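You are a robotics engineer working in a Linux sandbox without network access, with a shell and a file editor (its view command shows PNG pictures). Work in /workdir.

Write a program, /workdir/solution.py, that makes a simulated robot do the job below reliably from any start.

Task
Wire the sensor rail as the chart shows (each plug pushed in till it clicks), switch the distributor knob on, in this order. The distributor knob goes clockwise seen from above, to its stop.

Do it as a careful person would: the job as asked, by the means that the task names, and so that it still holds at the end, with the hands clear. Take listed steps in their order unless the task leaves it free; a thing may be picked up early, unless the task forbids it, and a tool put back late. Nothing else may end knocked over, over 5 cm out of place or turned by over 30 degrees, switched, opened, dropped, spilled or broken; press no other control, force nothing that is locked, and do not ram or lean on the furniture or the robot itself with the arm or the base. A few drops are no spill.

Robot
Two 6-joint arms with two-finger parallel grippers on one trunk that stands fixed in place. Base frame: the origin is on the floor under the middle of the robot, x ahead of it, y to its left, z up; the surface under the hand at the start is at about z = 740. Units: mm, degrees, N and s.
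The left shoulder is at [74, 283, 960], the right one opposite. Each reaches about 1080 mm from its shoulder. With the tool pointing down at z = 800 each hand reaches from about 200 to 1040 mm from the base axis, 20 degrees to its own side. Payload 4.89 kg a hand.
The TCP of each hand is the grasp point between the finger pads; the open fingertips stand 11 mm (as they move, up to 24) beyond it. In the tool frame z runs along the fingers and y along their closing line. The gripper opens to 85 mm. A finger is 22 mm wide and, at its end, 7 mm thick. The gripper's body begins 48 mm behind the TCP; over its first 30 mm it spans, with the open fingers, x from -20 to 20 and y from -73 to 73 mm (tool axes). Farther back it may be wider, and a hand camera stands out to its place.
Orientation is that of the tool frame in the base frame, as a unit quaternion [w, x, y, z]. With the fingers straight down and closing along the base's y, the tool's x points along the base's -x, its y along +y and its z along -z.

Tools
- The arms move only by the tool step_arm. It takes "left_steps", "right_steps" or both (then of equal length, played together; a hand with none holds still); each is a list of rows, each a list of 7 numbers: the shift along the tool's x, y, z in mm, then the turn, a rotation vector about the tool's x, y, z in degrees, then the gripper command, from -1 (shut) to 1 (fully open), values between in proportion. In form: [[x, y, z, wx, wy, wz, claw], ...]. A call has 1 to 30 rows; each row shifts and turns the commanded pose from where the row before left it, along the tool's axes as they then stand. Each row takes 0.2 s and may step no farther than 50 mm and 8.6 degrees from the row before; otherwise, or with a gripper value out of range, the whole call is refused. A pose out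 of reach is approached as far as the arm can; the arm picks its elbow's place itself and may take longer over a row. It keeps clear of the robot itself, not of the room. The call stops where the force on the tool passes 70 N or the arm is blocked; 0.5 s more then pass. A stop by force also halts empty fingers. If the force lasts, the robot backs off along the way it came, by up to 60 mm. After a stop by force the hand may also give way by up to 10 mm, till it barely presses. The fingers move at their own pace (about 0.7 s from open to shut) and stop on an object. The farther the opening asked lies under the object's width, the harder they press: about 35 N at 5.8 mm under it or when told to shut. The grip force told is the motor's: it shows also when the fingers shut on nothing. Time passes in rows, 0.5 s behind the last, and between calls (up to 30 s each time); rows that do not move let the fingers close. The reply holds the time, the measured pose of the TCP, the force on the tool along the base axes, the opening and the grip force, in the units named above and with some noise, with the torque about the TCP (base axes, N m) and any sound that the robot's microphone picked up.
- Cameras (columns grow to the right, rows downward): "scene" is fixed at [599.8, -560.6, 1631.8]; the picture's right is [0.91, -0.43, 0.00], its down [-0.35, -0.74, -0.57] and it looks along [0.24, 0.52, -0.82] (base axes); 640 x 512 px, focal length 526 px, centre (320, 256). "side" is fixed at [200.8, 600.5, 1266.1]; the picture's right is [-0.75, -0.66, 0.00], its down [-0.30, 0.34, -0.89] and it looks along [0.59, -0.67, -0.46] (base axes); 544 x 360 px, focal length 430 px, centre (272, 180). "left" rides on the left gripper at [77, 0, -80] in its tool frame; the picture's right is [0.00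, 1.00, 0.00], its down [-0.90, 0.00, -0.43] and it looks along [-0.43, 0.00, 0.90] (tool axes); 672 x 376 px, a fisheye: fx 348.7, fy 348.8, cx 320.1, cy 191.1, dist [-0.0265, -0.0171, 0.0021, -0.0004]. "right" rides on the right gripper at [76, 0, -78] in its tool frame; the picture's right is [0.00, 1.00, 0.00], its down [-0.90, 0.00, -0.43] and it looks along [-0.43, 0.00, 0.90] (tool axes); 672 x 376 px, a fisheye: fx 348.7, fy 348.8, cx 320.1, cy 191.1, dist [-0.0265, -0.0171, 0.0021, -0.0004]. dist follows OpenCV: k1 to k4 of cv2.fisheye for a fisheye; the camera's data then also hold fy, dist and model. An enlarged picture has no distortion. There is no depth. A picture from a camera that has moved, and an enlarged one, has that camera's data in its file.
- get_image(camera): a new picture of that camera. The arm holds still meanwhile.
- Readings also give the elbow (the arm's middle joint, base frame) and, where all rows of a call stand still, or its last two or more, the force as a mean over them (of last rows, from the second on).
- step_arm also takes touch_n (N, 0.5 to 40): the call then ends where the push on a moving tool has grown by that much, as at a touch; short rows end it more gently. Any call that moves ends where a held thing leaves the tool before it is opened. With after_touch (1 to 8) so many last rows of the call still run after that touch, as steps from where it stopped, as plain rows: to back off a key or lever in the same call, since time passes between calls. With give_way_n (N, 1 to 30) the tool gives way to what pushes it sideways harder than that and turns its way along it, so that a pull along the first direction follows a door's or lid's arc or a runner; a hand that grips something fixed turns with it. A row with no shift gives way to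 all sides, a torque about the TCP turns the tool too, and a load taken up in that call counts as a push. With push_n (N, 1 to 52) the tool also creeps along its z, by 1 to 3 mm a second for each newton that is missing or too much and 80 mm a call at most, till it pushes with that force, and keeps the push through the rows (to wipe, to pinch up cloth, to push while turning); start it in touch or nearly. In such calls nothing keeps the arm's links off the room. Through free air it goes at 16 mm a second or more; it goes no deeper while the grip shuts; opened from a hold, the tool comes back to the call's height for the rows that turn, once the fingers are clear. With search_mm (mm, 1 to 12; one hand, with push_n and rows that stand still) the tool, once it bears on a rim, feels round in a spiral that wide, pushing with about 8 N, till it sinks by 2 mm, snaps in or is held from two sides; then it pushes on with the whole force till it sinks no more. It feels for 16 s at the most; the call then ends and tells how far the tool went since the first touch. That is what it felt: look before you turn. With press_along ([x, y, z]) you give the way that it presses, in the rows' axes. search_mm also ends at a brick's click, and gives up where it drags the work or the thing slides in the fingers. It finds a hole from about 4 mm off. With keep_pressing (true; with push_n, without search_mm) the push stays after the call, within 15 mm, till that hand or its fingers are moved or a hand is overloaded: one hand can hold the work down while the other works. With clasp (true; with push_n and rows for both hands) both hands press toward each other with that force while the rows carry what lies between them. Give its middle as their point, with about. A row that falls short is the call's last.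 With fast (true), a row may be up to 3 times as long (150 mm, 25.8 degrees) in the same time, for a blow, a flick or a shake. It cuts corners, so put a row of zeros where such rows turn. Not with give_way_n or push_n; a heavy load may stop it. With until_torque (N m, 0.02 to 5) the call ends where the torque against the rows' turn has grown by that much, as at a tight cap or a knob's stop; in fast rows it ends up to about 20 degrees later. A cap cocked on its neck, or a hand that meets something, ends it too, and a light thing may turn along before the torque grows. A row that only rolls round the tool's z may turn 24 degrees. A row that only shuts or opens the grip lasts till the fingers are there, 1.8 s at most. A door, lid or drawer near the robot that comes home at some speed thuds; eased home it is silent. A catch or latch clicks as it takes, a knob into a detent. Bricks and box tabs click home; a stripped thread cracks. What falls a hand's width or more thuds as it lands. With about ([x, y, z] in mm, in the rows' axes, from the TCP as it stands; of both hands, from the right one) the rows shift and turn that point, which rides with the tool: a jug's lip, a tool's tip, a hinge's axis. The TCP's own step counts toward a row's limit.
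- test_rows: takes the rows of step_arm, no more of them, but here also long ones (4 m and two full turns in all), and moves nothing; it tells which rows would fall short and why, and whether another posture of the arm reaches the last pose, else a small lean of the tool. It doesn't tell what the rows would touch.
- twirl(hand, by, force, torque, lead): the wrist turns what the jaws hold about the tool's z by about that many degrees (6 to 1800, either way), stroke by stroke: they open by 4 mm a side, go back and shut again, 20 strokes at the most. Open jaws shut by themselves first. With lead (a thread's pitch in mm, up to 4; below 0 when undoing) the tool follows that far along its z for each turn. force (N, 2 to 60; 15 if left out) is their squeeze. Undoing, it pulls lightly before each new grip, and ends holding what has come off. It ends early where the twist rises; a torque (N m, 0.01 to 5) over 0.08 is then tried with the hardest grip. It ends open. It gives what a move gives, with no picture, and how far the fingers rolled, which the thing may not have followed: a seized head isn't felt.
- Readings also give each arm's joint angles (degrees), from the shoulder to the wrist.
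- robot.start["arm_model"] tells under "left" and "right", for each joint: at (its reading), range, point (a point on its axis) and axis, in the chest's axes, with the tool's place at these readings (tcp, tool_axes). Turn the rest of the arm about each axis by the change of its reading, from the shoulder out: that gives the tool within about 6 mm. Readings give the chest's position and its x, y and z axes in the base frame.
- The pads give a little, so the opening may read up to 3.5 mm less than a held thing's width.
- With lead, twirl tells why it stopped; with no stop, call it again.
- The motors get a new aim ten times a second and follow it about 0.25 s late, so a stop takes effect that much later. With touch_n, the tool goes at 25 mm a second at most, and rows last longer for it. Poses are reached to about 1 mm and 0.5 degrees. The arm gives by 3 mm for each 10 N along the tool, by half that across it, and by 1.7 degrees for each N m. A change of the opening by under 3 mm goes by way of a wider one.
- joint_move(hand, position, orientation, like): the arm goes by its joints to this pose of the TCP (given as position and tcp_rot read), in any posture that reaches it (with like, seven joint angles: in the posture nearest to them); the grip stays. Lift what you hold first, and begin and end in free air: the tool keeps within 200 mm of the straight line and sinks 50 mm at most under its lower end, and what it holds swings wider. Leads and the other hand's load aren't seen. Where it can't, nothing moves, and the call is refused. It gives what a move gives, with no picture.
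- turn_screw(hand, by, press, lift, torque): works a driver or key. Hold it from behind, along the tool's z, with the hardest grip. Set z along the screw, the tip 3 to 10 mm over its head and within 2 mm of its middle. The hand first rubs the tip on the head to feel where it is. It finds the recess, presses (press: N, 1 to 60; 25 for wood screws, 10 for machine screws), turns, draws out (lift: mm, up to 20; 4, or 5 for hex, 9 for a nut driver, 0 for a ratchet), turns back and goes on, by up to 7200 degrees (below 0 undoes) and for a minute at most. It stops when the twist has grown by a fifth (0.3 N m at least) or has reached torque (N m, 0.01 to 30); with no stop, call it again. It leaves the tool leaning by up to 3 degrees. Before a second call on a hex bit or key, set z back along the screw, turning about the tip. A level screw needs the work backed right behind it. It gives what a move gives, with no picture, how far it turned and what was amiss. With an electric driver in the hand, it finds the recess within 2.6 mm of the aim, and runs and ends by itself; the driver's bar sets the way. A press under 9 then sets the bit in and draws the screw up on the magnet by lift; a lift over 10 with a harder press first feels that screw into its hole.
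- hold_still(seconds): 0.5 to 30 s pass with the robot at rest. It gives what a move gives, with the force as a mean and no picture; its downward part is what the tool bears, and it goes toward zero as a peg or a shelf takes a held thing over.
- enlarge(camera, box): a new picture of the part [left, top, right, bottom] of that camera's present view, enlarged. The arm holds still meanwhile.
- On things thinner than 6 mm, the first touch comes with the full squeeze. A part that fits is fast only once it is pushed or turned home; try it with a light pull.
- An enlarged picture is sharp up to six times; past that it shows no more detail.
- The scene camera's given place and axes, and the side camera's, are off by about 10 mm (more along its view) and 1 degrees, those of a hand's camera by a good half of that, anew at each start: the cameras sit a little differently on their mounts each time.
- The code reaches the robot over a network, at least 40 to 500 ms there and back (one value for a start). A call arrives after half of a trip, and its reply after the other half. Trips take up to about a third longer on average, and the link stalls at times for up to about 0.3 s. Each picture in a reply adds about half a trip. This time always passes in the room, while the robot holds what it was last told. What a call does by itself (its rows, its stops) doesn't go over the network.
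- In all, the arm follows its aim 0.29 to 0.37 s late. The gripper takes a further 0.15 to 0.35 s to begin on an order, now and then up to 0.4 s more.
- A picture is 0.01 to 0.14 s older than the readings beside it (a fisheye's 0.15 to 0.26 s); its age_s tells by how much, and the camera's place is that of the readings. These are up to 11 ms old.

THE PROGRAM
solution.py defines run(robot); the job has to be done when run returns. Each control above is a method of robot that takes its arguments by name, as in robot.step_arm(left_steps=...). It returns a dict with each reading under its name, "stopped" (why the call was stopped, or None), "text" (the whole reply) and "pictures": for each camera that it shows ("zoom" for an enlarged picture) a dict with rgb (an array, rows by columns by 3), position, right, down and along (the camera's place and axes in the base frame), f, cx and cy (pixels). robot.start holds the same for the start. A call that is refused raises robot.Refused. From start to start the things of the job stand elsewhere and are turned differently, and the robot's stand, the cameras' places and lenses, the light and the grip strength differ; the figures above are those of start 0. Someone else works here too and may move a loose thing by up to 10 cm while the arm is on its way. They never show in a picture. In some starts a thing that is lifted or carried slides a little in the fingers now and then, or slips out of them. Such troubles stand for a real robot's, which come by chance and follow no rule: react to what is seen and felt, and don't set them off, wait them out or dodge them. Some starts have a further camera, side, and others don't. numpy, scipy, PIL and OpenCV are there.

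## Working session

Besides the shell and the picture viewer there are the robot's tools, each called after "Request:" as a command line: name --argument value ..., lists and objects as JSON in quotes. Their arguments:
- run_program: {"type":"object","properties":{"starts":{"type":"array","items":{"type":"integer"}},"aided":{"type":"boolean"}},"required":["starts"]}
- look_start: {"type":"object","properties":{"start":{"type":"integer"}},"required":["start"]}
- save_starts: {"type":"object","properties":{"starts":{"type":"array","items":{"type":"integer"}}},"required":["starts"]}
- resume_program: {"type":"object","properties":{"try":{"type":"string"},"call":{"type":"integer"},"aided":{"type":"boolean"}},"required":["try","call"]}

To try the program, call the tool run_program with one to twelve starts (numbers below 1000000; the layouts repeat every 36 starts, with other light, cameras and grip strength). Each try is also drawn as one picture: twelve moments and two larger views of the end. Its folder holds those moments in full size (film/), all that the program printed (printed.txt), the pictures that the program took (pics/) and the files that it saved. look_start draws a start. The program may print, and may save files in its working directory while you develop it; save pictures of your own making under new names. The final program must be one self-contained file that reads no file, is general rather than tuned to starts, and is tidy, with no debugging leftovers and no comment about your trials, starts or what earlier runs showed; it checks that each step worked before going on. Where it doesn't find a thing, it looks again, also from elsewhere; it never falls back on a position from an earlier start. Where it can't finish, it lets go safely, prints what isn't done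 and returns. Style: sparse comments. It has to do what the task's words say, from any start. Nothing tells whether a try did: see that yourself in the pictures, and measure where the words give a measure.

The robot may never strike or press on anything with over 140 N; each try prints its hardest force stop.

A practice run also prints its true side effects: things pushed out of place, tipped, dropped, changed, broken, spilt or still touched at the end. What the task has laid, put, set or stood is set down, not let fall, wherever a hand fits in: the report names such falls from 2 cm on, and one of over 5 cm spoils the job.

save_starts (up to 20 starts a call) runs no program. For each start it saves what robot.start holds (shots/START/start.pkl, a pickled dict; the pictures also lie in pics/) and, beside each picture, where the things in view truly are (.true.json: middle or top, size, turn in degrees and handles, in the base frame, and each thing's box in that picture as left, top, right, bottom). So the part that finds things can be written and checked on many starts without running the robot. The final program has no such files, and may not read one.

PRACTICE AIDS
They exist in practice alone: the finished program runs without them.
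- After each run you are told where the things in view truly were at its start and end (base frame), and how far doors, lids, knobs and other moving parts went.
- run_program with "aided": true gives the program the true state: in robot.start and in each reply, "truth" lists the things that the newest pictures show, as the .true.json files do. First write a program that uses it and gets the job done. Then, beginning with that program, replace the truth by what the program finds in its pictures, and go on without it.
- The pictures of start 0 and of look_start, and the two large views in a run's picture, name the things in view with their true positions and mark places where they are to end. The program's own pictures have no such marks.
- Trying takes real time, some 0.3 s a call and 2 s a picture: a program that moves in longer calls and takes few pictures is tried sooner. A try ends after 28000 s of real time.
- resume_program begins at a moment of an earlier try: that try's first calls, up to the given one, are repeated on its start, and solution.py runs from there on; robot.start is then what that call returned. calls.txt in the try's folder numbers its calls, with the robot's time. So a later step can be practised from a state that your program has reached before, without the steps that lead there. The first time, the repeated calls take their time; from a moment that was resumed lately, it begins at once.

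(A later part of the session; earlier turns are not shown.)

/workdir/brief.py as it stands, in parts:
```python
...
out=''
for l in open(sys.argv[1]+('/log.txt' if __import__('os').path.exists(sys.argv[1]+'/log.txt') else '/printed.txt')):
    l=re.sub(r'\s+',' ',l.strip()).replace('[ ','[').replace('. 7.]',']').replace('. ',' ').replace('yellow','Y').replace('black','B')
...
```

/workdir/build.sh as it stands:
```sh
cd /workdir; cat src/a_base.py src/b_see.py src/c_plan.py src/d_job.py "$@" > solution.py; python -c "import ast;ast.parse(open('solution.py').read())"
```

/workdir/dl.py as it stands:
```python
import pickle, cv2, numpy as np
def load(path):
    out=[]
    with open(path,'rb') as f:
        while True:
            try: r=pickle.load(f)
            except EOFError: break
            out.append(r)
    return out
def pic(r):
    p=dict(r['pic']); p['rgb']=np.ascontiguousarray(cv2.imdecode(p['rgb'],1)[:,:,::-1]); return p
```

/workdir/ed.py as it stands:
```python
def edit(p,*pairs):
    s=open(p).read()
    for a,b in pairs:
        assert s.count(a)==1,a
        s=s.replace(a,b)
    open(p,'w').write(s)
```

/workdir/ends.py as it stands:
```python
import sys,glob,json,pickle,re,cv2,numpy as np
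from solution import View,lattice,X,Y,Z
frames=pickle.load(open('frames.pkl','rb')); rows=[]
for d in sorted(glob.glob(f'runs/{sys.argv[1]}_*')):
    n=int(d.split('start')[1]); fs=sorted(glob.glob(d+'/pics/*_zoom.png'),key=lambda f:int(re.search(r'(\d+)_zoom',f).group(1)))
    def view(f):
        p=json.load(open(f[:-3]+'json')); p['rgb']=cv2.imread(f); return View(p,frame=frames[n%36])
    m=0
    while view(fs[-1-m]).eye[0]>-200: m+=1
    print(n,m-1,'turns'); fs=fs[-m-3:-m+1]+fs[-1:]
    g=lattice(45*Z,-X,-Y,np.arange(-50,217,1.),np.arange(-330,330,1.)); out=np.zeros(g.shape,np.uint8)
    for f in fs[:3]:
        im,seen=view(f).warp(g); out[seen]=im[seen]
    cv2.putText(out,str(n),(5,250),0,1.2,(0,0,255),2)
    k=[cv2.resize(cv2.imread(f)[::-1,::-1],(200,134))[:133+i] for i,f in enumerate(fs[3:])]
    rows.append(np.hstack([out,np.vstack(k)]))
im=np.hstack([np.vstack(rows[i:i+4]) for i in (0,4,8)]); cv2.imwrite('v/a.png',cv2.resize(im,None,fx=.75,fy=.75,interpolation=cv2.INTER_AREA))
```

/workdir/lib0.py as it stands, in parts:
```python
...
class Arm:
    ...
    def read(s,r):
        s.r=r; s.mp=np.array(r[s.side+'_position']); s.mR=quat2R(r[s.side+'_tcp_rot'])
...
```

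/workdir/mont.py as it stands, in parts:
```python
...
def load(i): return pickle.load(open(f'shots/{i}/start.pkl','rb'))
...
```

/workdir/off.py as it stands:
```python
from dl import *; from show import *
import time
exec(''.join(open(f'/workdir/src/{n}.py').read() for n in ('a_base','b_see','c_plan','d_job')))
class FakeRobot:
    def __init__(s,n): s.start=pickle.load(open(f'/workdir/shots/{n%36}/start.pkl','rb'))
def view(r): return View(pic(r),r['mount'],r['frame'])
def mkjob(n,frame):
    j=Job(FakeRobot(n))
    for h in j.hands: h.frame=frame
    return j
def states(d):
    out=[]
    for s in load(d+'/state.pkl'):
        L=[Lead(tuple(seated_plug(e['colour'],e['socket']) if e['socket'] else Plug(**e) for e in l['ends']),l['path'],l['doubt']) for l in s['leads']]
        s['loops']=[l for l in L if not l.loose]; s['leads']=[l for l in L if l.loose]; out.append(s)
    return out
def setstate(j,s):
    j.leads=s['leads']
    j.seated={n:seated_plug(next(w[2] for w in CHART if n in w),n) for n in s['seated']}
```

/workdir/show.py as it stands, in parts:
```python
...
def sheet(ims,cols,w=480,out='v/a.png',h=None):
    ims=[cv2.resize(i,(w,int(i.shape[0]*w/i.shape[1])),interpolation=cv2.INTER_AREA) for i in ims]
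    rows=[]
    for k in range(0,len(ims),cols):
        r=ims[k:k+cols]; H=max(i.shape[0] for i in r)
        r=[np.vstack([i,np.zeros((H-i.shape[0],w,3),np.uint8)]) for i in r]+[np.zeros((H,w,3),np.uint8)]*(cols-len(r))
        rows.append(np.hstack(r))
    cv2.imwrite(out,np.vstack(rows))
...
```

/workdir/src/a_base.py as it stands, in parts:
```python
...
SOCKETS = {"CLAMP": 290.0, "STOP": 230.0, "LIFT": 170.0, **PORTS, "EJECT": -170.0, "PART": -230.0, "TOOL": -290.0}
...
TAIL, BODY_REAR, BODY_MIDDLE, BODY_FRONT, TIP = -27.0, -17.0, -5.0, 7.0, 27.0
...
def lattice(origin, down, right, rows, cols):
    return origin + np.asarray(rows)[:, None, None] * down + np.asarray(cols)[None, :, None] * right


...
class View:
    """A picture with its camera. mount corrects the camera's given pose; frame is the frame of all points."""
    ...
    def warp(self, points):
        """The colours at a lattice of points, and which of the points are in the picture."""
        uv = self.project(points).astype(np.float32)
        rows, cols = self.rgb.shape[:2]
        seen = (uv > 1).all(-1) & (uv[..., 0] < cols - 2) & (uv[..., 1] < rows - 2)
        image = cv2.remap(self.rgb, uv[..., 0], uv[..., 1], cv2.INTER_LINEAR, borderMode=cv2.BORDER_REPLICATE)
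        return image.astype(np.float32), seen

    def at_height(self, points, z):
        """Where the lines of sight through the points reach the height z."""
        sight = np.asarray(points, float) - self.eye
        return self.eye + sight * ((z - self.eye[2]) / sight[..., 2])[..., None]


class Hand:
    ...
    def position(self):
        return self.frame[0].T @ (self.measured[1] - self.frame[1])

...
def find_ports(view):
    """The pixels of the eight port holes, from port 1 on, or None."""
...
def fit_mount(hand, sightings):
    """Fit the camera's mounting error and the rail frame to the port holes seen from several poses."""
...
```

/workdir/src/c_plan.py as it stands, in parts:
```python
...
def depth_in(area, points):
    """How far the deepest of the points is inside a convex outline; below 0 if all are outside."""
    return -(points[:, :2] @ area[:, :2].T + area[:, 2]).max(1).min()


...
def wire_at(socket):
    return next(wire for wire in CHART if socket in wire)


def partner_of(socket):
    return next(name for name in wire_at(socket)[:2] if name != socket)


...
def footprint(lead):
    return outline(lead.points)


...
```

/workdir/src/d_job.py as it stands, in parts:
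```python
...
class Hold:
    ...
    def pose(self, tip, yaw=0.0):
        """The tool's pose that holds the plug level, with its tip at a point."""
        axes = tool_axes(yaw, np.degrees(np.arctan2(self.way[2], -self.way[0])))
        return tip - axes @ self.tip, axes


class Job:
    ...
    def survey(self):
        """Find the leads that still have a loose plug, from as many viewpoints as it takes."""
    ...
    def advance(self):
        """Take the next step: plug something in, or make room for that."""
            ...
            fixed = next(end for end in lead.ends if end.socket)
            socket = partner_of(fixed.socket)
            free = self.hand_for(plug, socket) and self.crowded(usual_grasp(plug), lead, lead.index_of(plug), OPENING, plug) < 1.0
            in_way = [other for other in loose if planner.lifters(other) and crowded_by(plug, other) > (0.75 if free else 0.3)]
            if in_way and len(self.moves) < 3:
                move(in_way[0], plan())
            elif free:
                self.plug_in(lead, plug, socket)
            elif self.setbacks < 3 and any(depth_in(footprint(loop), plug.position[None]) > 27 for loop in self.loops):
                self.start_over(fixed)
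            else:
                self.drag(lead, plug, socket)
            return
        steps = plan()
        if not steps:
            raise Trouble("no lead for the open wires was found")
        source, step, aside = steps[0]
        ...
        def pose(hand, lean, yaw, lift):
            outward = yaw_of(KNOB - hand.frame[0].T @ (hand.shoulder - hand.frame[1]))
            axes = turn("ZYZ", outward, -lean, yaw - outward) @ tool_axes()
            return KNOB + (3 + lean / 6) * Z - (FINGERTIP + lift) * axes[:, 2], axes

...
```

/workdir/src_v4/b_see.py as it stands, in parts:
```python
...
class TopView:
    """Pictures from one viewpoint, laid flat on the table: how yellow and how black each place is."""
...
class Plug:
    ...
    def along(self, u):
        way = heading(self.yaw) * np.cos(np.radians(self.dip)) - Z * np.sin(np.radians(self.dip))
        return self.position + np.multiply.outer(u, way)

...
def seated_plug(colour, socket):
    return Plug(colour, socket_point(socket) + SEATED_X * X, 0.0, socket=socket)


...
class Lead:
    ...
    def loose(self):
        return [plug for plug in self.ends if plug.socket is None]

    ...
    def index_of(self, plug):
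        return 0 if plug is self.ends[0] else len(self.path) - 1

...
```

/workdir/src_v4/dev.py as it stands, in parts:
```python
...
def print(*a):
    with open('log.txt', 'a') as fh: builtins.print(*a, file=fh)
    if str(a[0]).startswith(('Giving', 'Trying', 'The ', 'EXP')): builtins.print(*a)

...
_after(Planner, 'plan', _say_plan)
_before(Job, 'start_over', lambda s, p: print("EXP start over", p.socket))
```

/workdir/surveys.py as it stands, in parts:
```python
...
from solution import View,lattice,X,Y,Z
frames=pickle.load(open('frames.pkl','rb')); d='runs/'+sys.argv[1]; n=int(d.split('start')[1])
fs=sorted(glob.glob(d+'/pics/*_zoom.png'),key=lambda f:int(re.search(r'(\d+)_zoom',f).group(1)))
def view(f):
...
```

View /workdir/v/a.png

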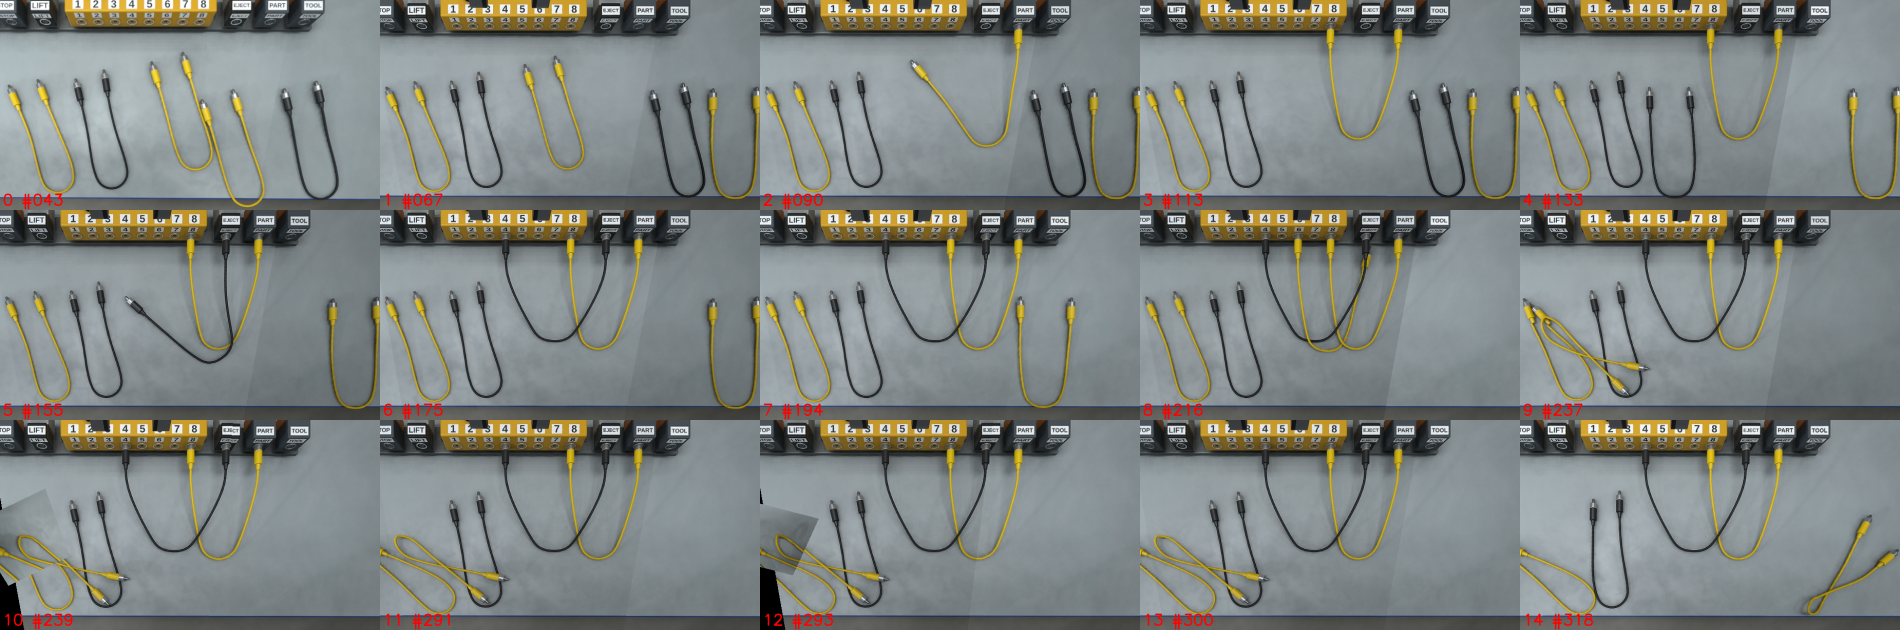

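```bash
cd /workdir && ls runs/031_start418/pics | grep png | awk -F_ '$1>=214 && $1<=238' | tr '\n' ' '; ls runs/031_start418/film | tr '\n' ' '; cat > t35.py <<'E'
from off import *
import glob,json,re
frames=pickle.load(open('frames.pkl','rb')); d='runs/031_start418'
fs={int(re.search(r'(\d+)_',f.split('/')[-1]).group(1)):f for f in glob.glob(d+'/pics/*_zoom.png')}
def P(k):
    p=json.load(open(fs[k][:-3]+'json')); p['rgb']=cv2.imread(fs[k])[...,::-1].copy(); return p
j=mkjob(418,frames[418%36]); h=j.hands[1]; ks=sorted(fs)
sight=[]
for k in ks[:7]:
    px=find_ports(View(P(k),h.mount,h.frame))
    if px is not None: sight.append((P(k),px)); e=fit_mount(h,sight)
print(e.round(2)); j.hands[0].frame=h.frame
V=lambda k:View(P(k),h.mount,h.frame)
i=ks.index(216); tops=[TopView([V(k) for k in ks[a:b]],(-420,110),(-620,620)) for a,b in ((i,i+3),(i+3,i+5))]
j.seated={n:seated_plug(wire_at(n)[2],n) for n in ('PART','PORT 8','EJECT','PORT 4','PORT 6')}
it=iter(tops*2); j.view_from=lambda eye:next(it); j.survey()
l=next(l for l in j.leads if len(l.loose)==1); p=l.loose[0]
print(l.doubt,p.position.round(),p.yaw,p.score,[round(depth_in(footprint(o),p.position[None])) for o in j.loops],[round(depth_in(footprint(o),l.path[abs(l.index_of(p)-np.arange(10))])) for o in j.loops])
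class Done(Exception): pass
j.take_cable=lambda hand,lead,i,pt,yaw:print('cable',i,len(lead.path),lead.index_of(p),pt.round(),yaw)
h.shift=lambda *a,**k:None
j.put_down=lambda hand,hold,spot:print('down',hold.tip,spot.position.round(),spot.yaw,hold.pose(spot.along(TIP),spot.yaw)[0].round())
j.start_over=lambda p:print('start over')
j.advance()
g=lattice(4*Z,-X,-Y,np.arange(-50,300,.6),np.arange(-20,380,.6)); out=[]
for t,vs in zip(tops,(ks[i:i+3],ks[i+3:i+5])):
    o=np.zeros(g.shape,np.uint8)
    for k in vs: im,seen=V(k).warp(g); o[seen]=im[seen]
    q=t.view.at_height(l.path,4); cv2.polylines(o,[np.column_stack([(-q[:,1]+20)/.6,(-q[:,0]+50)/.6]).astype(np.int32)],False,(0,0,255),1); out.append(lab(o,''))
sheet(out+[lab(P(ks[i+5])['rgb'][::-1,::-1],'hover')],3,w=560)
E
python t35.py
```

```text
216_zoom.png 217_zoom.png 218_zoom.png 220_zoom.png 221_zoom.png 224_zoom.png 237_zoom.png 238_zoom.png 00_0s.png 01_37s.png 02_80s.png 03_144s.png 04_209s.png 05_315s.png 06_505s.png 07_700s.png 08_930s.png 09_1098s.png 10_1286s.png 11_1468s.png [0.02 0.04 0.08 0.05 0.06 0.03]
7.469942695224699 [ -25. -184.    7.] -12.0 1.0051135 [-14, 27] [-8, 52]
cable 59 101 100 [-203. -124.    2.] -63.84561741756306
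down [-218.     0.    16.6] [-38.  80.   7.] 30.0 [-204.  -16.   24.]
```

View /workdir/v/a.png

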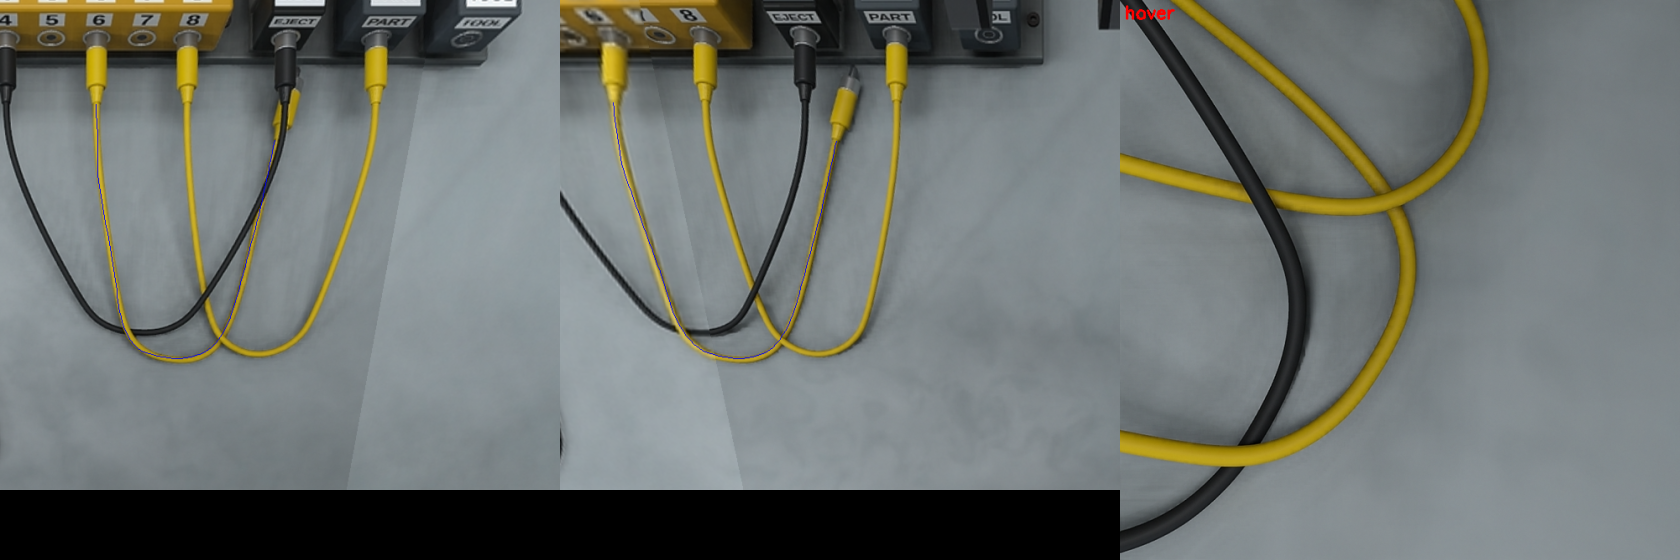

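```bash
cd /workdir && cat > t36.py <<'E'
from off import *
import glob,re,os
for d in sorted(glob.glob('runs/02[1-7]_*')):
    if not os.path.exists(d+'/log.txt') or not os.path.exists(d+'/state.pkl'): continue
    B=re.split(r'(?m)^S(?=\d+ t=)',open(d+'/log.txt').read())[1:]
    try: S=states(d)
    except Exception as e: continue
    for k,b in enumerate(B):
        if ('\ndrag' in b or 'EXP start over' in b) and not (k and '\ndrag' in B[k-1]):
            s=S[k]; l=next((l for l in s['leads'] if len(l.loose)==1),None)
            if l is None: continue
            p=l.loose[0]; fx=next(e.socket for e in l.ends if e.socket); dn=re.search(r'down .*\] (-?\d+)',b)
            D=lambda us:round(max([depth_in(footprint(o),p.along(np.array(us))) for o in s['loops']],default=-99))
            seq=''.join('O' if 'EXP start' in x else 'd' if '\ndrag' in x else 'P' if 'True' in x else '.' for x in B[k:k+5])
            print(d[5:].replace('_start',':'),fx,p.position[:2].round().astype(int),D([0.]),D([0.,TAIL]),dn and int(dn.group(1))*int(np.sign(SOCKETS[partner_of(fx)]-SOCKETS[fx])),seq)
E
python t36.py
```

```text
021:111 PORT 5 [-154  211] 6 12 95 d.PPP
021:21 EJECT [-23 -16] -29 -18 50 dP..P
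021:21 PORT 2 [-28 176] 30 57 60 ddddd
021:21 PORT 2 [-62 102] 58 58 None ddddd
022:21 PORT 2 [-94 227] -6 -1 None O..PP
023:21 PART [ -65 -143] -99 -99 0 O.PPP
023:21 PORT 5 [-89 140] -132 -122 0 O.PPP
023:21 PORT 2 [-98 339] -116 -96 0 OPP
023:25 PORT 1 [-55 201] -99 -99 0 O.PP.
023:25 TOOL [-161   21] -18 -18 0 OPPPP
023:25 PORT 8 [ -85 -364] -83 -65 0 O.PP
024:221 PORT 6 [-26 -65] -99 -99 25 dPPPP
024:228 LIFT [-55  74] -33 -26 100 dPPPP
024:231 CLAMP [-109  162] -17 -17 100 dPPP
024:233 PORT 5 [-134  213] -2 17 100 dddPP
024:238 PORT 4 [ -39 -129] 24 24 100 ddPPP
024:238 PORT 1 [-26 169] 1 1 35 dP.PP
024:241 PORT 5 [-93 102] -12 -12 105 dPPP.
024:241 TOOL [ -99 -162] -12 -12 100 dP.PP
024:242 TOOL [ -43 -114] 9 22 70 dP.PP
025:253 PORT 2 [-21 206] 23 29 70 dP
025:254 PART [-48 -22] -23 -9 65 dddP.
025:259 PORT 6 [-19 -63] -168 -168 25 dPPPP
025:261 PORT 5 [-104  177] 40 40 100 ddPPd
025:261 PORT 2 [-42 158] 44 44 80 ddddd
025:262 PORT 5 [-81 100] -11 -11 105 dPPP.
026:270 PORT 5 [-40 -11] -94 -91 105 dddP.
026:270 PORT 6 [ -21 -297] -67 -52 95 dP
026:271 PORT 1 [-89 260] 8 8 65 dP
026:272 PART [-72 -38] -15 -10 65 ddddd
026:272 EJECT [-21 -73] 23 31 50 ddP.P
026:275 CLAMP [-89 156] -2 -2 100 dP.Pd
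026:275 PORT 6 [ -75 -235] -10 -5 70 ddPPP
026:276 PORT 6 [ -70 -126] 17 17 -110 dP.Pd
026:276 EJECT [-57 -20] -28 -24 50 dP..P
026:280 PORT 1 [-342   90] -151 -151 None ddd.O
026:280 PORT 1 [-342   88] -151 -151 0 OPP.P
026:281 PORT 2 [-21 204] 23 31 90 dP...
026:297 TOOL [ -69 -100] -8 2 70 dddd.
026:297 TOOL [-100  -89] -26 -7 0 OPP.P
027:328 TOOL [ -63 -122] 14 25 70 ddddd
027:330 TOOL [ -22 -203] 24 26 70 dddP.
027:330 EJECT [ -28 -101] 30 45 None O
027:334 PORT 5 [-81 100] -11 -11 105 dPPP.
```

```bash
cd /workdir && python - <<'E'
from ed import edit
edit('src/d_job.py',("depth_in(footprint(loop), plug.position[None]) > 27","depth_in(footprint(loop), plug.along(np.array([TAIL, 0]))) > 35"))
E
python t35.py | tail -1; ./build.sh; diff final_031.py solution.py; md5sum solution.py
```

```text
start over
1394c1394
<             elif self.setbacks < 3 and any(depth_in(footprint(loop), plug.position[None]) > 27 for loop in self.loops):
---
>             elif self.setbacks < 3 and any(depth_in(footprint(loop), plug.along(np.array([TAIL, 0]))) > 35 for loop in self.loops):
1439b46604721f24dc5651d1facc7142  solution.py
```

Request:
run_program --starts '[441,444,445,446,448,450,451,452,455,456,460,461]'

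```text
start 441: the program ran to its end; ended at 937 s after 408 calls; force stops 0; side effects: none; picture: runs/032_start441/film.png
truly, at the start (base frame, mm): yellow lead middle [601.0, 122.0, 743.0]; yellow plug middle [722.0, 150.0, 747.0], turned 82.0 degrees; yellow plug middle [716.0, 88.0, 747.0], turned -84.0 degrees; yellow lead middle [550.0, -158.0, 743.0]; yellow plug middle [662.0, -109.0, 747.0], turned 78.0 degrees; yellow plug middle [671.0, -170.0, 747.0], turned -63.0 degrees; black lead middle [577.0, -20.0, 743.0]; black plug middle [695.0, 12.0, 747.0], turned 69.0 degrees; black plug middle [695.0, -50.0, 747.0], turned -72.0 degrees; black lead middle [586.0, -405.0, 743.0]; black plug middle [707.0, -394.0, 747.0], turned 59.0 degrees; black plug middle [697.0, -455.0, 747.0], turned -82.0 degrees; yellow lead middle [499.0, 224.0, 743.0]; yellow plug middle [621.0, 221.0, 747.0], turned 74.0 degrees; yellow plug middle [604.0, 162.0, 747.0], turned -103.0 degrees; yellow lead middle [595.0, -281.0, 743.0]
truly, at the end (base frame, mm): yellow lead middle [660.0, 61.0, 762.0]; yellow plug middle [773.0, 130.0, 785.0], turned -88.0 degrees; yellow plug middle [773.0, 5.0, 785.0], turned -55.0 degrees; yellow lead middle [674.0, -268.0, 763.0]; yellow plug middle [773.0, -145.0, 785.0], turned -88.0 degrees; yellow plug middle [772.0, -390.0, 784.0], turned -35.0 degrees; black lead middle [665.0, -178.0, 764.0]; black plug middle [773.0, -85.0, 785.0], turned -88.0 degrees; black plug middle [773.0, -270.0, 785.0], turned -65.0 degrees; black lead middle [664.0, -23.0, 765.0]; black plug middle [773.0, 70.0, 784.0], turned -36.0 degrees; black plug middle [773.0, -115.0, 785.0], turned 73.0 degrees; yellow lead middle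 [668.0, 82.0, 769.0]; yellow plug middle [773.0, 190.0, 785.0], turned -88.0 degrees; yellow plug middle [773.0, -25.0, 786.0], turned 100.0 degrees; yellow lead middle [659.0, -268.0, 763.0]
Trying again: a cable lies in the fingers' way.
The rail is wired and the distributor is on.

start 444: the program ran to its end; ended at 879 s after 326 calls; force stops 0; side effects: none; picture: runs/032_start444/film.png
truly, at the start (base frame, mm): yellow lead middle [617.0, 199.0, 743.0]; yellow plug middle [739.0, 191.0, 747.0], turned 71.0 degrees; yellow plug middle [719.0, 132.0, 747.0], turned -103.0 degrees; yellow lead middle [703.0, -133.0, 743.0]; yellow plug middle [792.0, -53.0, 747.0], turned 116.0 degrees; yellow plug middle [824.0, -106.0, 747.0], turned -49.0 degrees; black lead middle [659.0, 27.0, 743.0]; black plug middle [767.0, 85.0, 747.0], turned 82.0 degrees; black plug middle [781.0, 25.0, 747.0], turned -59.0 degrees; black lead middle [692.0, -341.0, 743.0]; black plug middle [797.0, -279.0, 747.0], turned 85.0 degrees; black plug middle [814.0, -338.0, 747.0], turned -56.0 degrees; yellow lead middle [620.0, 368.0, 743.0]; yellow plug middle [739.0, 345.0, 747.0], turned 64.0 degrees; yellow plug middle [713.0, 289.0, 747.0], turned 61.0 degrees; yellow lead middle [633.0, -228.0, 743.0]
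truly, at the end (base frame, mm): yellow lead middle [760.0, 166.0, 763.0]; yellow plug middle [873.0, 230.0, 785.0], turned -89.0 degrees; yellow plug middle [873.0, 105.0, 785.0], turned -72.0 degrees; yellow lead middle [759.0, -161.0, 764.0]; yellow plug middle [873.0, -105.0, 784.0], turned -38.0 degrees; yellow plug middle [873.0, -230.0, 785.0], turned 88.0 degrees; black lead middle [764.0, 79.0, 763.0]; black plug middle [873.0, 170.0, 784.0], turned -47.0 degrees; black plug middle [873.0, -14.0, 785.0], turned 83.0 degrees; black lead middle [765.0, -78.0, 762.0]; black plug middle [873.0, 15.0, 785.0], turned -88.0 degrees; black plug middle [872.0, -170.0, 784.0], turned -63.0 degrees; yellow lead middle [768.0, 182.0, 768.0]; yellow plug middle [873.0, 290.0, 785.0], turned -89.0 degrees; yellow plug middle [873.0, 75.0, 784.0], turned -46.0 degrees; yellow lead middle [774.0, -167.0, 766.0]
The rail is wired and the distributor is on.

start 445: the program ran to its end; ended at 995 s after 393 calls; force stops 0; side effects: none; picture: runs/032_start445/film.png
truly, at the start (base frame, mm): yellow lead middle [635.0, 90.0, 744.0]; yellow plug middle [757.0, 84.0, 747.0], turned -107.0 degrees; yellow plug middle [739.0, 25.0, 747.0], turned -153.0 degrees; yellow lead middle [690.0, -256.0, 745.0]; yellow plug middle [759.0, -155.0, 747.0], turned -46.0 degrees; yellow plug middle [792.0, -194.0, 747.0], turned -56.0 degrees; black lead middle [736.0, 32.0, 743.0]; black plug middle [858.0, 29.0, 747.0], turned -101.0 degrees; black plug middle [840.0, -31.0, 747.0], turned 64.0 degrees; black lead middle [703.0, -383.0, 743.0]; black plug middle [825.0, -370.0, 747.0], turned 64.0 degrees; black plug middle [815.0, -431.0, 747.0],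 turned -84.0 degrees; yellow lead middle [673.0, 211.0, 743.0]; yellow plug middle [794.0, 227.0, 747.0], turned 61.0 degrees; yellow plug middle [786.0, 165.0, 747.0], turned -79.0 degrees; yellow lead middle [719.0, -283.0, 744.0]
truly, at the end (base frame, mm): yellow lead middle [768.0, 82.0, 768.0]; yellow plug middle [873.0, 190.0, 785.0], turned -89.0 degrees; yellow plug middle [873.0, -25.0, 785.0], turned -85.0 degrees; yellow lead middle [774.0, -262.0, 767.0]; yellow plug middle [873.0, -145.0, 785.0], turned -56.0 degrees; yellow plug middle [873.0, -390.0, 785.0], turned 87.0 degrees; black lead middle [764.0, -22.0, 763.0]; black plug middle [872.0, 70.0, 784.0], turned -16.0 degrees; black plug middle [873.0, -115.0, 785.0], turned 85.0 degrees; black lead middle [765.0, -180.0, 763.0]; black plug middle [873.0, -84.0, 785.0], turned -58.0 degrees; black plug middle [873.0, -270.0, 784.0], turned 82.0 degrees; yellow lead middle [759.0, 66.0, 763.0]; yellow plug middle [873.0, 130.0, 785.0], turned -88.0 degrees; yellow plug middle [873.0, 5.0, 785.0], turned 78.0 degrees; yellow lead middle [759.0, -276.0, 765.0]
The rail is wired and the distributor is on.

start 446: the program ran to its end; ended at 945 s after 404 calls; force stops 0; side effects: none; picture: runs/032_start446/film.png
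truly, at the start (base frame, mm): yellow lead middle [492.0, 40.0, 743.0]; yellow plug middle [607.0, 81.0, 747.0], turned 89.0 degrees; yellow plug middle [612.0, 20.0, 747.0], turned -78.0 degrees; yellow lead middle [589.0, -136.0, 743.0]; yellow plug middle [705.0, -172.0, 747.0], turned -57.0 degrees; yellow plug middle [672.0, -224.0, 747.0], turned 57.0 degrees; black lead middle [526.0, -114.0, 744.0]; black plug middle [614.0, -33.0, 747.0], turned -66.0 degrees; black plug middle [648.0, -89.0, 747.0], turned -70.0 degrees; black lead middle [514.0, -460.0, 743.0]; black plug middle [636.0, -469.0, 747.0], turned 50.0 degrees; black plug middle [616.0, -527.0, 747.0], turned -91.0 degrees; yellow lead middle [607.0, 220.0, 743.0]; yellow plug middle [729.0, 217.0, 747.0], turned 53.0 degrees; yellow plug middle [712.0, 157.0, 747.0], turned -88.0 degrees; yellow lead middle [472.0, -261.0, 743.0]
truly, at the end (base frame, mm): yellow lead middle [619.0, 32.0, 764.0]; yellow plug middle [723.0, 140.0, 785.0], turned -72.0 degrees; yellow plug middle [723.0, -75.0, 785.0], turned 89.0 degrees; yellow lead middle [609.0, -314.0, 764.0]; yellow plug middle [723.0, -255.0, 785.0], turned -72.0 degrees; yellow plug middle [723.0, -380.0, 785.0], turned 89.0 degrees; black lead middle [615.0, -228.0, 763.0]; black plug middle [723.0, -135.0, 785.0], turned -90.0 degrees; black plug middle [723.0, -320.0, 785.0], turned -54.0 degrees; black lead middle [615.0, -73.0, 764.0]; black plug middle [723.0, 20.0, 785.0], turned -78.0 degrees; black plug middle [723.0, -165.0, 786.0], turned 96.0 degrees; yellow lead middle [609.0, 17.0, 764.0]; yellow plug middle [723.0, 80.0, 785.0], turned -89.0 degrees; yellow plug middle [723.0, -45.0, 785.0], turned -1.0 degrees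; yellow lead middle [624.0, -318.0, 763.0]
The rail is wired and the distributor is on.

start 448: the program ran to its end; ended at 915 s after 370 calls; force stops 0; side effects: none; picture: runs/032_start448/film.png
truly, at the start (base frame, mm): yellow lead middle [689.0, 139.0, 744.0]; yellow plug middle [808.0, 158.0, 747.0], turned -96.0 degrees; yellow plug middle [805.0, 96.0, 747.0], turned -97.0 degrees; yellow lead middle [661.0, -60.0, 743.0]; yellow plug middle [782.0, -76.0, 747.0], turned 47.0 degrees; yellow plug middle [759.0, -133.0, 747.0], turned -94.0 degrees; black lead middle [675.0, 62.0, 743.0]; black plug middle [798.0, 55.0, 747.0], turned 70.0 degrees; black plug middle [776.0, -4.0, 747.0], turned 71.0 degrees; black lead middle [629.0, -329.0, 744.0]; black plug middle [743.0, -312.0, 747.0], turned 77.0 degrees; black plug middle [750.0, -372.0, 747.0], turned 83.0 degrees; yellow lead middle [572.0, 168.0, 743.0]; yellow plug middle [660.0, 254.0, 747.0], turned -60.0 degrees; yellow plug middle [693.0, 193.0, 747.0], turned 144.0 degrees; yellow lead middle [612.0, -255.0, 744.0]
truly, at the end (base frame, mm): yellow lead middle [719.0, 131.0, 763.0]; yellow plug middle [823.0, 240.0, 785.0], turned -90.0 degrees; yellow plug middle [823.0, 25.0, 784.0], turned -5.0 degrees; yellow lead middle [709.0, -226.0, 766.0]; yellow plug middle [823.0, -155.0, 785.0], turned -89.0 degrees; yellow plug middle [823.0, -280.0, 785.0], turned -53.0 degrees; black lead middle [714.0, 28.0, 764.0]; black plug middle [823.0, 120.0, 785.0], turned -89.0 degrees; black plug middle [823.0, -64.0, 785.0], turned -87.0 degrees; black lead middle [715.0, -131.0, 764.0]; black plug middle [823.0, -35.0, 785.0], turned -89.0 degrees; black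 plug middle [823.0, -220.0, 785.0], turned 61.0 degrees; yellow lead middle [709.0, 119.0, 764.0]; yellow plug middle [823.0, 180.0, 785.0], turned -89.0 degrees; yellow plug middle [823.0, 55.0, 784.0], turned -8.0 degrees; yellow lead middle [724.0, -212.0, 768.0]
The rail is wired and the distributor is on.

start 450: the program ran to its end; ended at 1222 s after 593 calls; force stops 0; side effects: none; picture: runs/032_start450/film.png
truly, at the start (base frame, mm): yellow lead middle [295.0, 235.0, 743.0]; yellow plug middle [406.0, 187.0, 747.0], turned 127.0 degrees; yellow plug middle [368.0, 138.0, 747.0], turned 45.0 degrees; yellow lead middle [304.0, -75.0, 747.0]; yellow plug middle [407.0, -8.0, 747.0], turned 110.0 degrees; yellow plug middle [426.0, -68.0, 747.0], turned -145.0 degrees; black lead middle [384.0, -34.0, 743.0]; black plug middle [483.0, 22.0, 747.0], turned -82.0 degrees; black plug middle [515.0, -37.0, 747.0], turned -77.0 degrees; black lead middle [329.0, -312.0, 743.0]; black plug middle [443.0, -267.0, 747.0], turned 76.0 degrees; black plug middle [450.0, -328.0, 747.0], turned -65.0 degrees; yellow lead middle [383.0, 256.0, 744.0]; yellow plug middle [488.0, 318.0, 747.0], turned 107.0 degrees; yellow plug middle [505.0, 259.0, 747.0], turned 106.0 degrees; yellow lead middle [304.0, -106.0, 743.0]
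truly, at the end (base frame, mm): yellow lead middle [409.0, 177.0, 764.0]; yellow plug middle [523.0, 230.0, 785.0], turned -12.0 degrees; yellow plug middle [522.0, 106.0, 785.0], turned 84.0 degrees; yellow lead middle [423.0, -166.0, 772.0]; yellow plug middle [523.0, -45.0, 785.0], turned -88.0 degrees; yellow plug middle [523.0, -290.0, 785.0], turned 126.0 degrees; black lead middle [416.0, 75.0, 764.0]; black plug middle [523.0, 170.0, 785.0], turned -88.0 degrees; black plug middle [523.0, -16.0, 785.0], turned 41.0 degrees; black lead middle [415.0, -77.0, 764.0]; black plug middle [523.0, 15.0, 785.0], turned 74.0 degrees; black plug middle [523.0, -170.0, 785.0], turned 89.0 degrees; yellow lead middle [419.0, 178.0, 765.0]; yellow plug middle [523.0, 290.0, 785.0], turned -90.0 degrees; yellow plug middle [523.0, 75.0, 785.0], turned 86.0 degrees; yellow lead middle [409.0, -166.0, 764.0]
Trying again: the lead cannot be lifted.
Trying again: the lead cannot be lifted.
Trying again: a cable lies in the fingers' way.
Trying again: a cable lies in the fingers' way.
Trying again: a cable lies in the fingers' way.
Trying again: the lead cannot be lifted.
Trying again: a cable lies in the fingers' way.
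Trying again: a cable lies in the fingers' way.
Trying again: a cable lies in the fingers' way.
Trying again: the fingers met something on their way down.
Trying again: the fingers met something on their way down.
Trying again: the fingers met something on their way down.
Trying again: the fingers met something on their way down.
The rail is wired and the distributor is on.

start 451: the program ran to its end; ended at 870 s after 347 calls; force stops 0; side effects: none; picture: runs/032_start451/film.png
truly, at the start (base frame, mm): yellow lead middle [747.0, 110.0, 743.0]; yellow plug middle [865.0, 140.0, 747.0], turned -83.0 degrees; yellow plug middle [864.0, 78.0, 747.0], turned 82.0 degrees; yellow lead middle [647.0, -89.0, 745.0]; yellow plug middle [767.0, -113.0, 747.0], turned 79.0 degrees; yellow plug middle [739.0, -167.0, 747.0], turned 63.0 degrees; black lead middle [736.0, -54.0, 743.0]; black plug middle [855.0, -24.0, 747.0], turned 87.0 degrees; black plug middle [853.0, -87.0, 747.0], turned 88.0 degrees; black lead middle [652.0, -438.0, 743.0]; black plug middle [769.0, -402.0, 747.0], turned 71.0 degrees; black plug middle [772.0, -464.0, 747.0], turned -69.0 degrees; yellow lead middle [619.0, 144.0, 743.0]; yellow plug middle [704.0, 231.0, 747.0], turned -58.0 degrees; yellow plug middle [736.0, 178.0, 747.0], turned -58.0 degrees; yellow lead middle [726.0, -208.0, 743.0]
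truly, at the end (base frame, mm): yellow lead middle [769.0, 82.0, 763.0]; yellow plug middle [873.0, 189.0, 785.0], turned -53.0 degrees; yellow plug middle [873.0, -26.0, 785.0], turned 87.0 degrees; yellow lead middle [775.0, -268.0, 764.0]; yellow plug middle [873.0, -145.0, 785.0], turned -88.0 degrees; yellow plug middle [873.0, -390.0, 785.0], turned -40.0 degrees; black lead middle [765.0, -24.0, 764.0]; black plug middle [873.0, 70.0, 785.0], turned -92.0 degrees; black plug middle [873.0, -115.0, 785.0], turned 89.0 degrees; black lead middle [765.0, -179.0, 764.0]; black plug middle [873.0, -85.0, 785.0], turned -91.0 degrees; black plug middle [873.0, -270.0, 785.0], turned -36.0 degrees; yellow lead middle [759.0, 66.0, 763.0]; yellow plug middle [873.0, 130.0, 785.0], turned -88.0 degrees; yellow plug middle [873.0, 5.0, 784.0], turned -43.0 degrees; yellow lead middle [760.0, -273.0, 763.0]
The rail is wired and the distributor is on.

start 452: the program ran to its end; ended at 763 s after 350 calls; force stops 0; side effects: none; picture: runs/032_start452/film.png
truly, at the start (base frame, mm): yellow lead middle [594.0, 112.0, 743.0]; yellow plug middle [716.0, 118.0, 747.0], turned 78.0 degrees; yellow plug middle [703.0, 58.0, 747.0], turned 77.0 degrees; yellow lead middle [705.0, -45.0, 744.0]; yellow plug middle [828.0, -54.0, 747.0], turned -109.0 degrees; yellow plug middle [806.0, -112.0, 747.0], turned -107.0 degrees; black lead middle [686.0, -14.0, 744.0]; black plug middle [783.0, 60.0, 747.0], turned -65.0 degrees; black plug middle [806.0, 5.0, 747.0], turned -154.0 degrees; black lead middle [678.0, -356.0, 743.0]; black plug middle [793.0, -316.0, 747.0], turned 73.0 degrees; black plug middle [798.0, -377.0, 747.0], turned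 -67.0 degrees; yellow lead middle [664.0, 370.0, 743.0]; yellow plug middle [786.0, 381.0, 747.0], turned 59.0 degrees; yellow plug middle [775.0, 320.0, 747.0], turned -81.0 degrees; yellow lead middle [588.0, -180.0, 742.0]
truly, at the end (base frame, mm): yellow lead middle [760.0, -171.0, 763.0]; yellow plug middle [873.0, -105.0, 785.0], turned -88.0 degrees; yellow plug middle [873.0, -230.0, 785.0], turned -82.0 degrees; yellow lead middle [769.0, 182.0, 765.0]; yellow plug middle [873.0, 290.0, 785.0], turned -26.0 degrees; yellow plug middle [873.0, 74.0, 785.0], turned 90.0 degrees; black lead middle [764.0, -77.0, 763.0]; black plug middle [873.0, 16.0, 785.0], turned -89.0 degrees; black plug middle [872.0, -170.0, 784.0], turned -22.0 degrees; black lead middle [765.0, 78.0, 763.0]; black plug middle [873.0, 170.0, 785.0], turned 71.0 degrees; black plug middle [873.0, -15.0, 785.0], turned 88.0 degrees; yellow lead middle [759.0, 166.0, 765.0]; yellow plug middle [873.0, 230.0, 785.0], turned -90.0 degrees; yellow plug middle [873.0, 105.0, 785.0], turned -88.0 degrees; yellow lead middle [773.0, -168.0, 767.0]
The rail is wired and the distributor is on.

start 455: the program ran to its end; ended at 879 s after 365 calls; force stops 0; side effects: none; picture: runs/032_start455/film.png
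truly, at the start (base frame, mm): yellow lead middle [497.0, -55.0, 743.0]; yellow plug middle [591.0, 22.0, 747.0], turned 94.0 degrees; yellow plug middle [617.0, -34.0, 747.0], turned -47.0 degrees; yellow lead middle [503.0, -286.0, 745.0]; yellow plug middle [601.0, -206.0, 747.0], turned -77.0 degrees; yellow plug middle [617.0, -267.0, 747.0], turned -62.0 degrees; black lead middle [600.0, -181.0, 743.0]; black plug middle [691.0, -100.0, 747.0], turned -50.0 degrees; black plug middle [720.0, -156.0, 747.0], turned 108.0 degrees; black lead middle [552.0, -595.0, 743.0]; black plug middle [655.0, -529.0, 747.0], turned 87.0 degrees; black plug middle [674.0, -588.0, 747.0], turned -54.0 degrees; yellow lead middle [544.0, 171.0, 743.0]; yellow plug middle [665.0, 186.0, 747.0], turned 62.0 degrees; yellow plug middle [657.0, 125.0, 747.0], turned -79.0 degrees; yellow lead middle [555.0, -359.0, 745.0]
truly, at the end (base frame, mm): yellow lead middle [609.0, -35.0, 762.0]; yellow plug middle [723.0, 30.0, 785.0], turned -88.0 degrees; yellow plug middle [723.0, -95.0, 785.0], turned -57.0 degrees; yellow lead middle [624.0, -362.0, 769.0]; yellow plug middle [723.0, -245.0, 785.0], turned -87.0 degrees; yellow plug middle [723.0, -490.0, 785.0], turned 87.0 degrees; black lead middle [615.0, -281.0, 765.0]; black plug middle [723.0, -185.0, 785.0], turned -88.0 degrees; black plug middle [723.0, -370.0, 785.0], turned 28.0 degrees; black lead middle [614.0, -122.0, 766.0]; black plug middle [723.0, -30.0, 784.0], turned -64.0 degrees; black plug middle [722.0, -215.0, 785.0], turned 92.0 degrees; yellow lead middle [618.0, -18.0, 768.0]; yellow plug middle [723.0, 90.0, 785.0], turned -89.0 degrees; yellow plug middle [723.0, -125.0, 785.0], turned -78.0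 degrees; yellow lead middle [609.0, -375.0, 767.0]
The rail is wired and the distributor is on.

start 456: the program ran to its end; ended at 1073 s after 384 calls; force stops 0; side effects: none; picture: runs/032_start456/film.png
truly, at the start (base frame, mm): yellow lead middle [681.0, 204.0, 745.0]; yellow plug middle [803.0, 195.0, 747.0], turned -112.0 degrees; yellow plug middle [779.0, 137.0, 747.0], turned 67.0 degrees; yellow lead middle [594.0, 28.0, 743.0]; yellow plug middle [712.0, 60.0, 747.0], turned 89.0 degrees; yellow plug middle [712.0, -2.0, 747.0], turned -69.0 degrees; black lead middle [677.0, 75.0, 744.0]; black plug middle [798.0, 91.0, 747.0], turned -97.0 degrees; black plug middle [789.0, 29.0, 747.0], turned -96.0 degrees; black lead middle [619.0, -306.0, 743.0]; black plug middle [737.0, -274.0, 747.0], turned 69.0 degrees; black plug middle [737.0, -336.0, 747.0], turned -72.0 degrees; yellow lead middle [531.0, 223.0, 742.0]; yellow plug middle [646.0, 264.0, 747.0], turned 95.0 degrees; yellow plug middle [651.0, 202.0, 747.0], turned -85.0 degrees; yellow lead middle [577.0, -112.0, 743.0]
truly, at the end (base frame, mm): yellow lead middle [724.0, -162.0, 767.0]; yellow plug middle [823.0, -45.0, 785.0], turned -29.0 degrees; yellow plug middle [823.0, -290.0, 785.0], turned 89.0 degrees; yellow lead middle [709.0, 166.0, 763.0]; yellow plug middle [823.0, 230.0, 784.0], turned -83.0 degrees; yellow plug middle [823.0, 105.0, 785.0], turned -44.0 degrees; black lead middle [715.0, 77.0, 763.0]; black plug middle [823.0, 170.0, 785.0], turned -40.0 degrees; black plug middle [823.0, -15.0, 785.0], turned 89.0 degrees; black lead middle [715.0, -82.0, 764.0]; black plug middle [823.0, 14.0, 785.0], turned -88.0 degrees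; black plug middle [823.0, -170.0, 784.0], turned -56.0 degrees; yellow lead middle [719.0, 181.0, 764.0]; yellow plug middle [823.0, 289.0, 785.0], turned -94.0 degrees; yellow plug middle [823.0, 74.0, 785.0], turned -44.0 degrees; yellow lead middle [709.0, -178.0, 767.0]
The rail is wired and the distributor is on.

start 460: the program ran to its end; ended at 1175 s after 470 calls; force stops 0; side effects: none; picture: runs/032_start460/film.png
truly, at the start (base frame, mm): yellow lead middle [593.0, 0.0, 743.0]; yellow plug middle [707.0, 43.0, 747.0], turned 52.0 degrees; yellow plug middle [713.0, -19.0, 747.0], turned -53.0 degrees; yellow lead middle [637.0, -224.0, 743.0]; yellow plug middle [750.0, -178.0, 747.0], turned 76.0 degrees; yellow plug middle [758.0, -240.0, 747.0], turned -65.0 degrees; black lead middle [705.0, -47.0, 743.0]; black plug middle [803.0, 29.0, 747.0], turned 86.0 degrees; black plug middle [801.0, -32.0, 747.0], turned -91.0 degrees; black lead middle [580.0, -385.0, 743.0]; black plug middle [694.0, -342.0, 747.0], turned 94.0 degrees; black plug middle [700.0, -404.0, 747.0], turned 94.0 degrees; yellow lead middle [561.0, 159.0, 743.0]; yellow plug middle [682.0, 169.0, 747.0], turned 80.0 degrees; yellow plug middle [671.0, 108.0, 747.0], turned -99.0 degrees; yellow lead middle [688.0, -440.0, 745.0]
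truly, at the end (base frame, mm): yellow lead middle [709.0, 17.0, 763.0]; yellow plug middle [823.0, 80.0, 785.0], turned 74.0 degrees; yellow plug middle [823.0, -45.0, 785.0], turned 88.0 degrees; yellow lead middle [709.0, -316.0, 765.0]; yellow plug middle [823.0, -255.0, 785.0], turned -86.0 degrees; yellow plug middle [823.0, -380.0, 785.0], turned 92.0 degrees; black lead middle [724.0, -94.0, 766.0]; black plug middle [823.0, 20.0, 785.0], turned -100.0 degrees; black plug middle [822.0, -164.0, 785.0], turned 43.0 degrees; black lead middle [715.0, -228.0, 763.0]; black plug middle [823.0, -135.0, 785.0], turned -89.0 degrees; black plug middle [823.0, -320.0, 785.0], turned -73.0 degrees; yellow lead middle [717.0, 31.0, 771.0]; yellow plug middle [823.0, 140.0, 785.0], turned -90.0 degrees; yellow plug middle [823.0, -75.0, 785.0], turned -90.0 degrees; yellow lead middle [724.0, -316.0, 767.0]
The rail is wired and the distributor is on.

start 461: the program ran to its end; ended at 1021 s after 416 calls; force stops 0; side effects: none; picture: runs/032_start461/film.png
truly, at the start (base frame, mm): yellow lead middle [619.0, 144.0, 743.0]; yellow plug middle [735.0, 183.0, 747.0], turned 73.0 degrees; yellow plug middle [738.0, 121.0, 747.0], turned -68.0 degrees; yellow lead middle [612.0, -127.0, 744.0]; yellow plug middle [737.0, -127.0, 747.0], turned 85.0 degrees; yellow plug middle [721.0, -157.0, 747.0], turned 87.0 degrees; black lead middle [613.0, -74.0, 744.0]; black plug middle [684.0, 15.0, 747.0], turned 124.0 degrees; black plug middle [734.0, -26.0, 747.0], turned 121.0 degrees; black lead middle [585.0, -298.0, 743.0]; black plug middle [705.0, -321.0, 747.0], turned -69.0 degrees; black plug middle [678.0, -377.0, 747.0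], turned 57.0 degrees; yellow lead middle [725.0, 325.0, 743.0]; yellow plug middle [846.0, 304.0, 747.0], turned -109.0 degrees; yellow plug middle [819.0, 248.0, 747.0], turned -106.0 degrees; yellow lead middle [619.0, -208.0, 743.0]
truly, at the end (base frame, mm): yellow lead middle [709.0, 116.0, 762.0]; yellow plug middle [823.0, 180.0, 785.0], turned -88.0 degrees; yellow plug middle [823.0, 55.0, 784.0], turned -35.0 degrees; yellow lead middle [724.0, -212.0, 768.0]; yellow plug middle [823.0, -96.0, 785.0], turned -89.0 degrees; yellow plug middle [823.0, -340.0, 785.0], turned 89.0 degrees; black lead middle [715.0, 28.0, 766.0]; black plug middle [823.0, -65.0, 785.0], turned -91.0 degrees; black plug middle [823.0, 120.0, 785.0], turned -104.0 degrees; black lead middle [714.0, -128.0, 767.0]; black plug middle [823.0, -35.0, 785.0], turned 62.0 degrees; black plug middle [823.0, -220.0, 785.0], turned 91.0 degrees; yellow lead middle [717.0, 132.0, 769.0]; yellow plug middle [823.0, 240.0, 785.0], turned -90.0 degrees; yellow plug middle [822.0, 25.0, 784.0], turned 8.0 degrees; yellow lead middle [709.0, -224.0, 766.0]
Trying again: a cable lies in the fingers' way.
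Trying again: a cable lies in the fingers' way.
Trying again: a cable lies in the fingers' way.
Trying again: a cable lies in the fingers' way.
Trying again: the lead cannot be lifted.
Trying again: a cable lies in the fingers' way.
The rail is wired and the distributor is on.
```

```bash
cd /workdir && cp solution.py final_032.py && python ends.py 032 | tr '\n' ' '; cmp solution.py runs/032_start461/solution.py && echo same; grep -n "#" solution.py; grep -n "print(" solution.py
```

```text
441 1 turns 444 1 turns 445 1 turns 446 1 turns 448 1 turns 450 1 turns 451 1 turns 452 1 turns 455 1 turns 456 1 turns 460 1 turns 461 1 turns same
35:# Places along a plug's axis, from its middle.
234:            # The robot's own aim is not reported, so ours is drawn toward where the unloaded tool really is.
535:        # Glare greys a black plug and draws a bright streak along it.
657:                cost = min(cost, 25 + cost / 8)  # between two clear plugs, a kinked cable will do
1345:        hand.heard = hand.heard[:mark]  # this pop is meant
1466:            # The knob lags a little behind the fingers, unless they missed it altogether.
902:def footprint(lead):
909:    depth = max(depth_in(footprint(lead), other.points), depth_in(footprint(other), lead.points))
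916:    enclosed = np.clip(0.5 + depth_in(footprint(finished(wire)), plug.position[None]) / 40, 0, 1)
1254:        covered = any(depth_in(footprint(loop), lead.points) > 0 for loop in self.loops)
1288:            enclosed = any(depth_in(footprint(loop), point[None]) > 0 for loop in self.loops)
1314:                print(f"The plug in {plug.socket} has come out.")
1394:            elif self.setbacks < 3 and any(depth_in(footprint(loop), plug.along(np.array([TAIL, 0]))) > 35 for loop in self.loops):
1427:                print(f"Trying again: {trouble}.")
1477:        print("The rail is wired and the distributor is on.")
1481:        print(f"Giving up: {trouble}. Not done: {', '.join(missing)}.")
```

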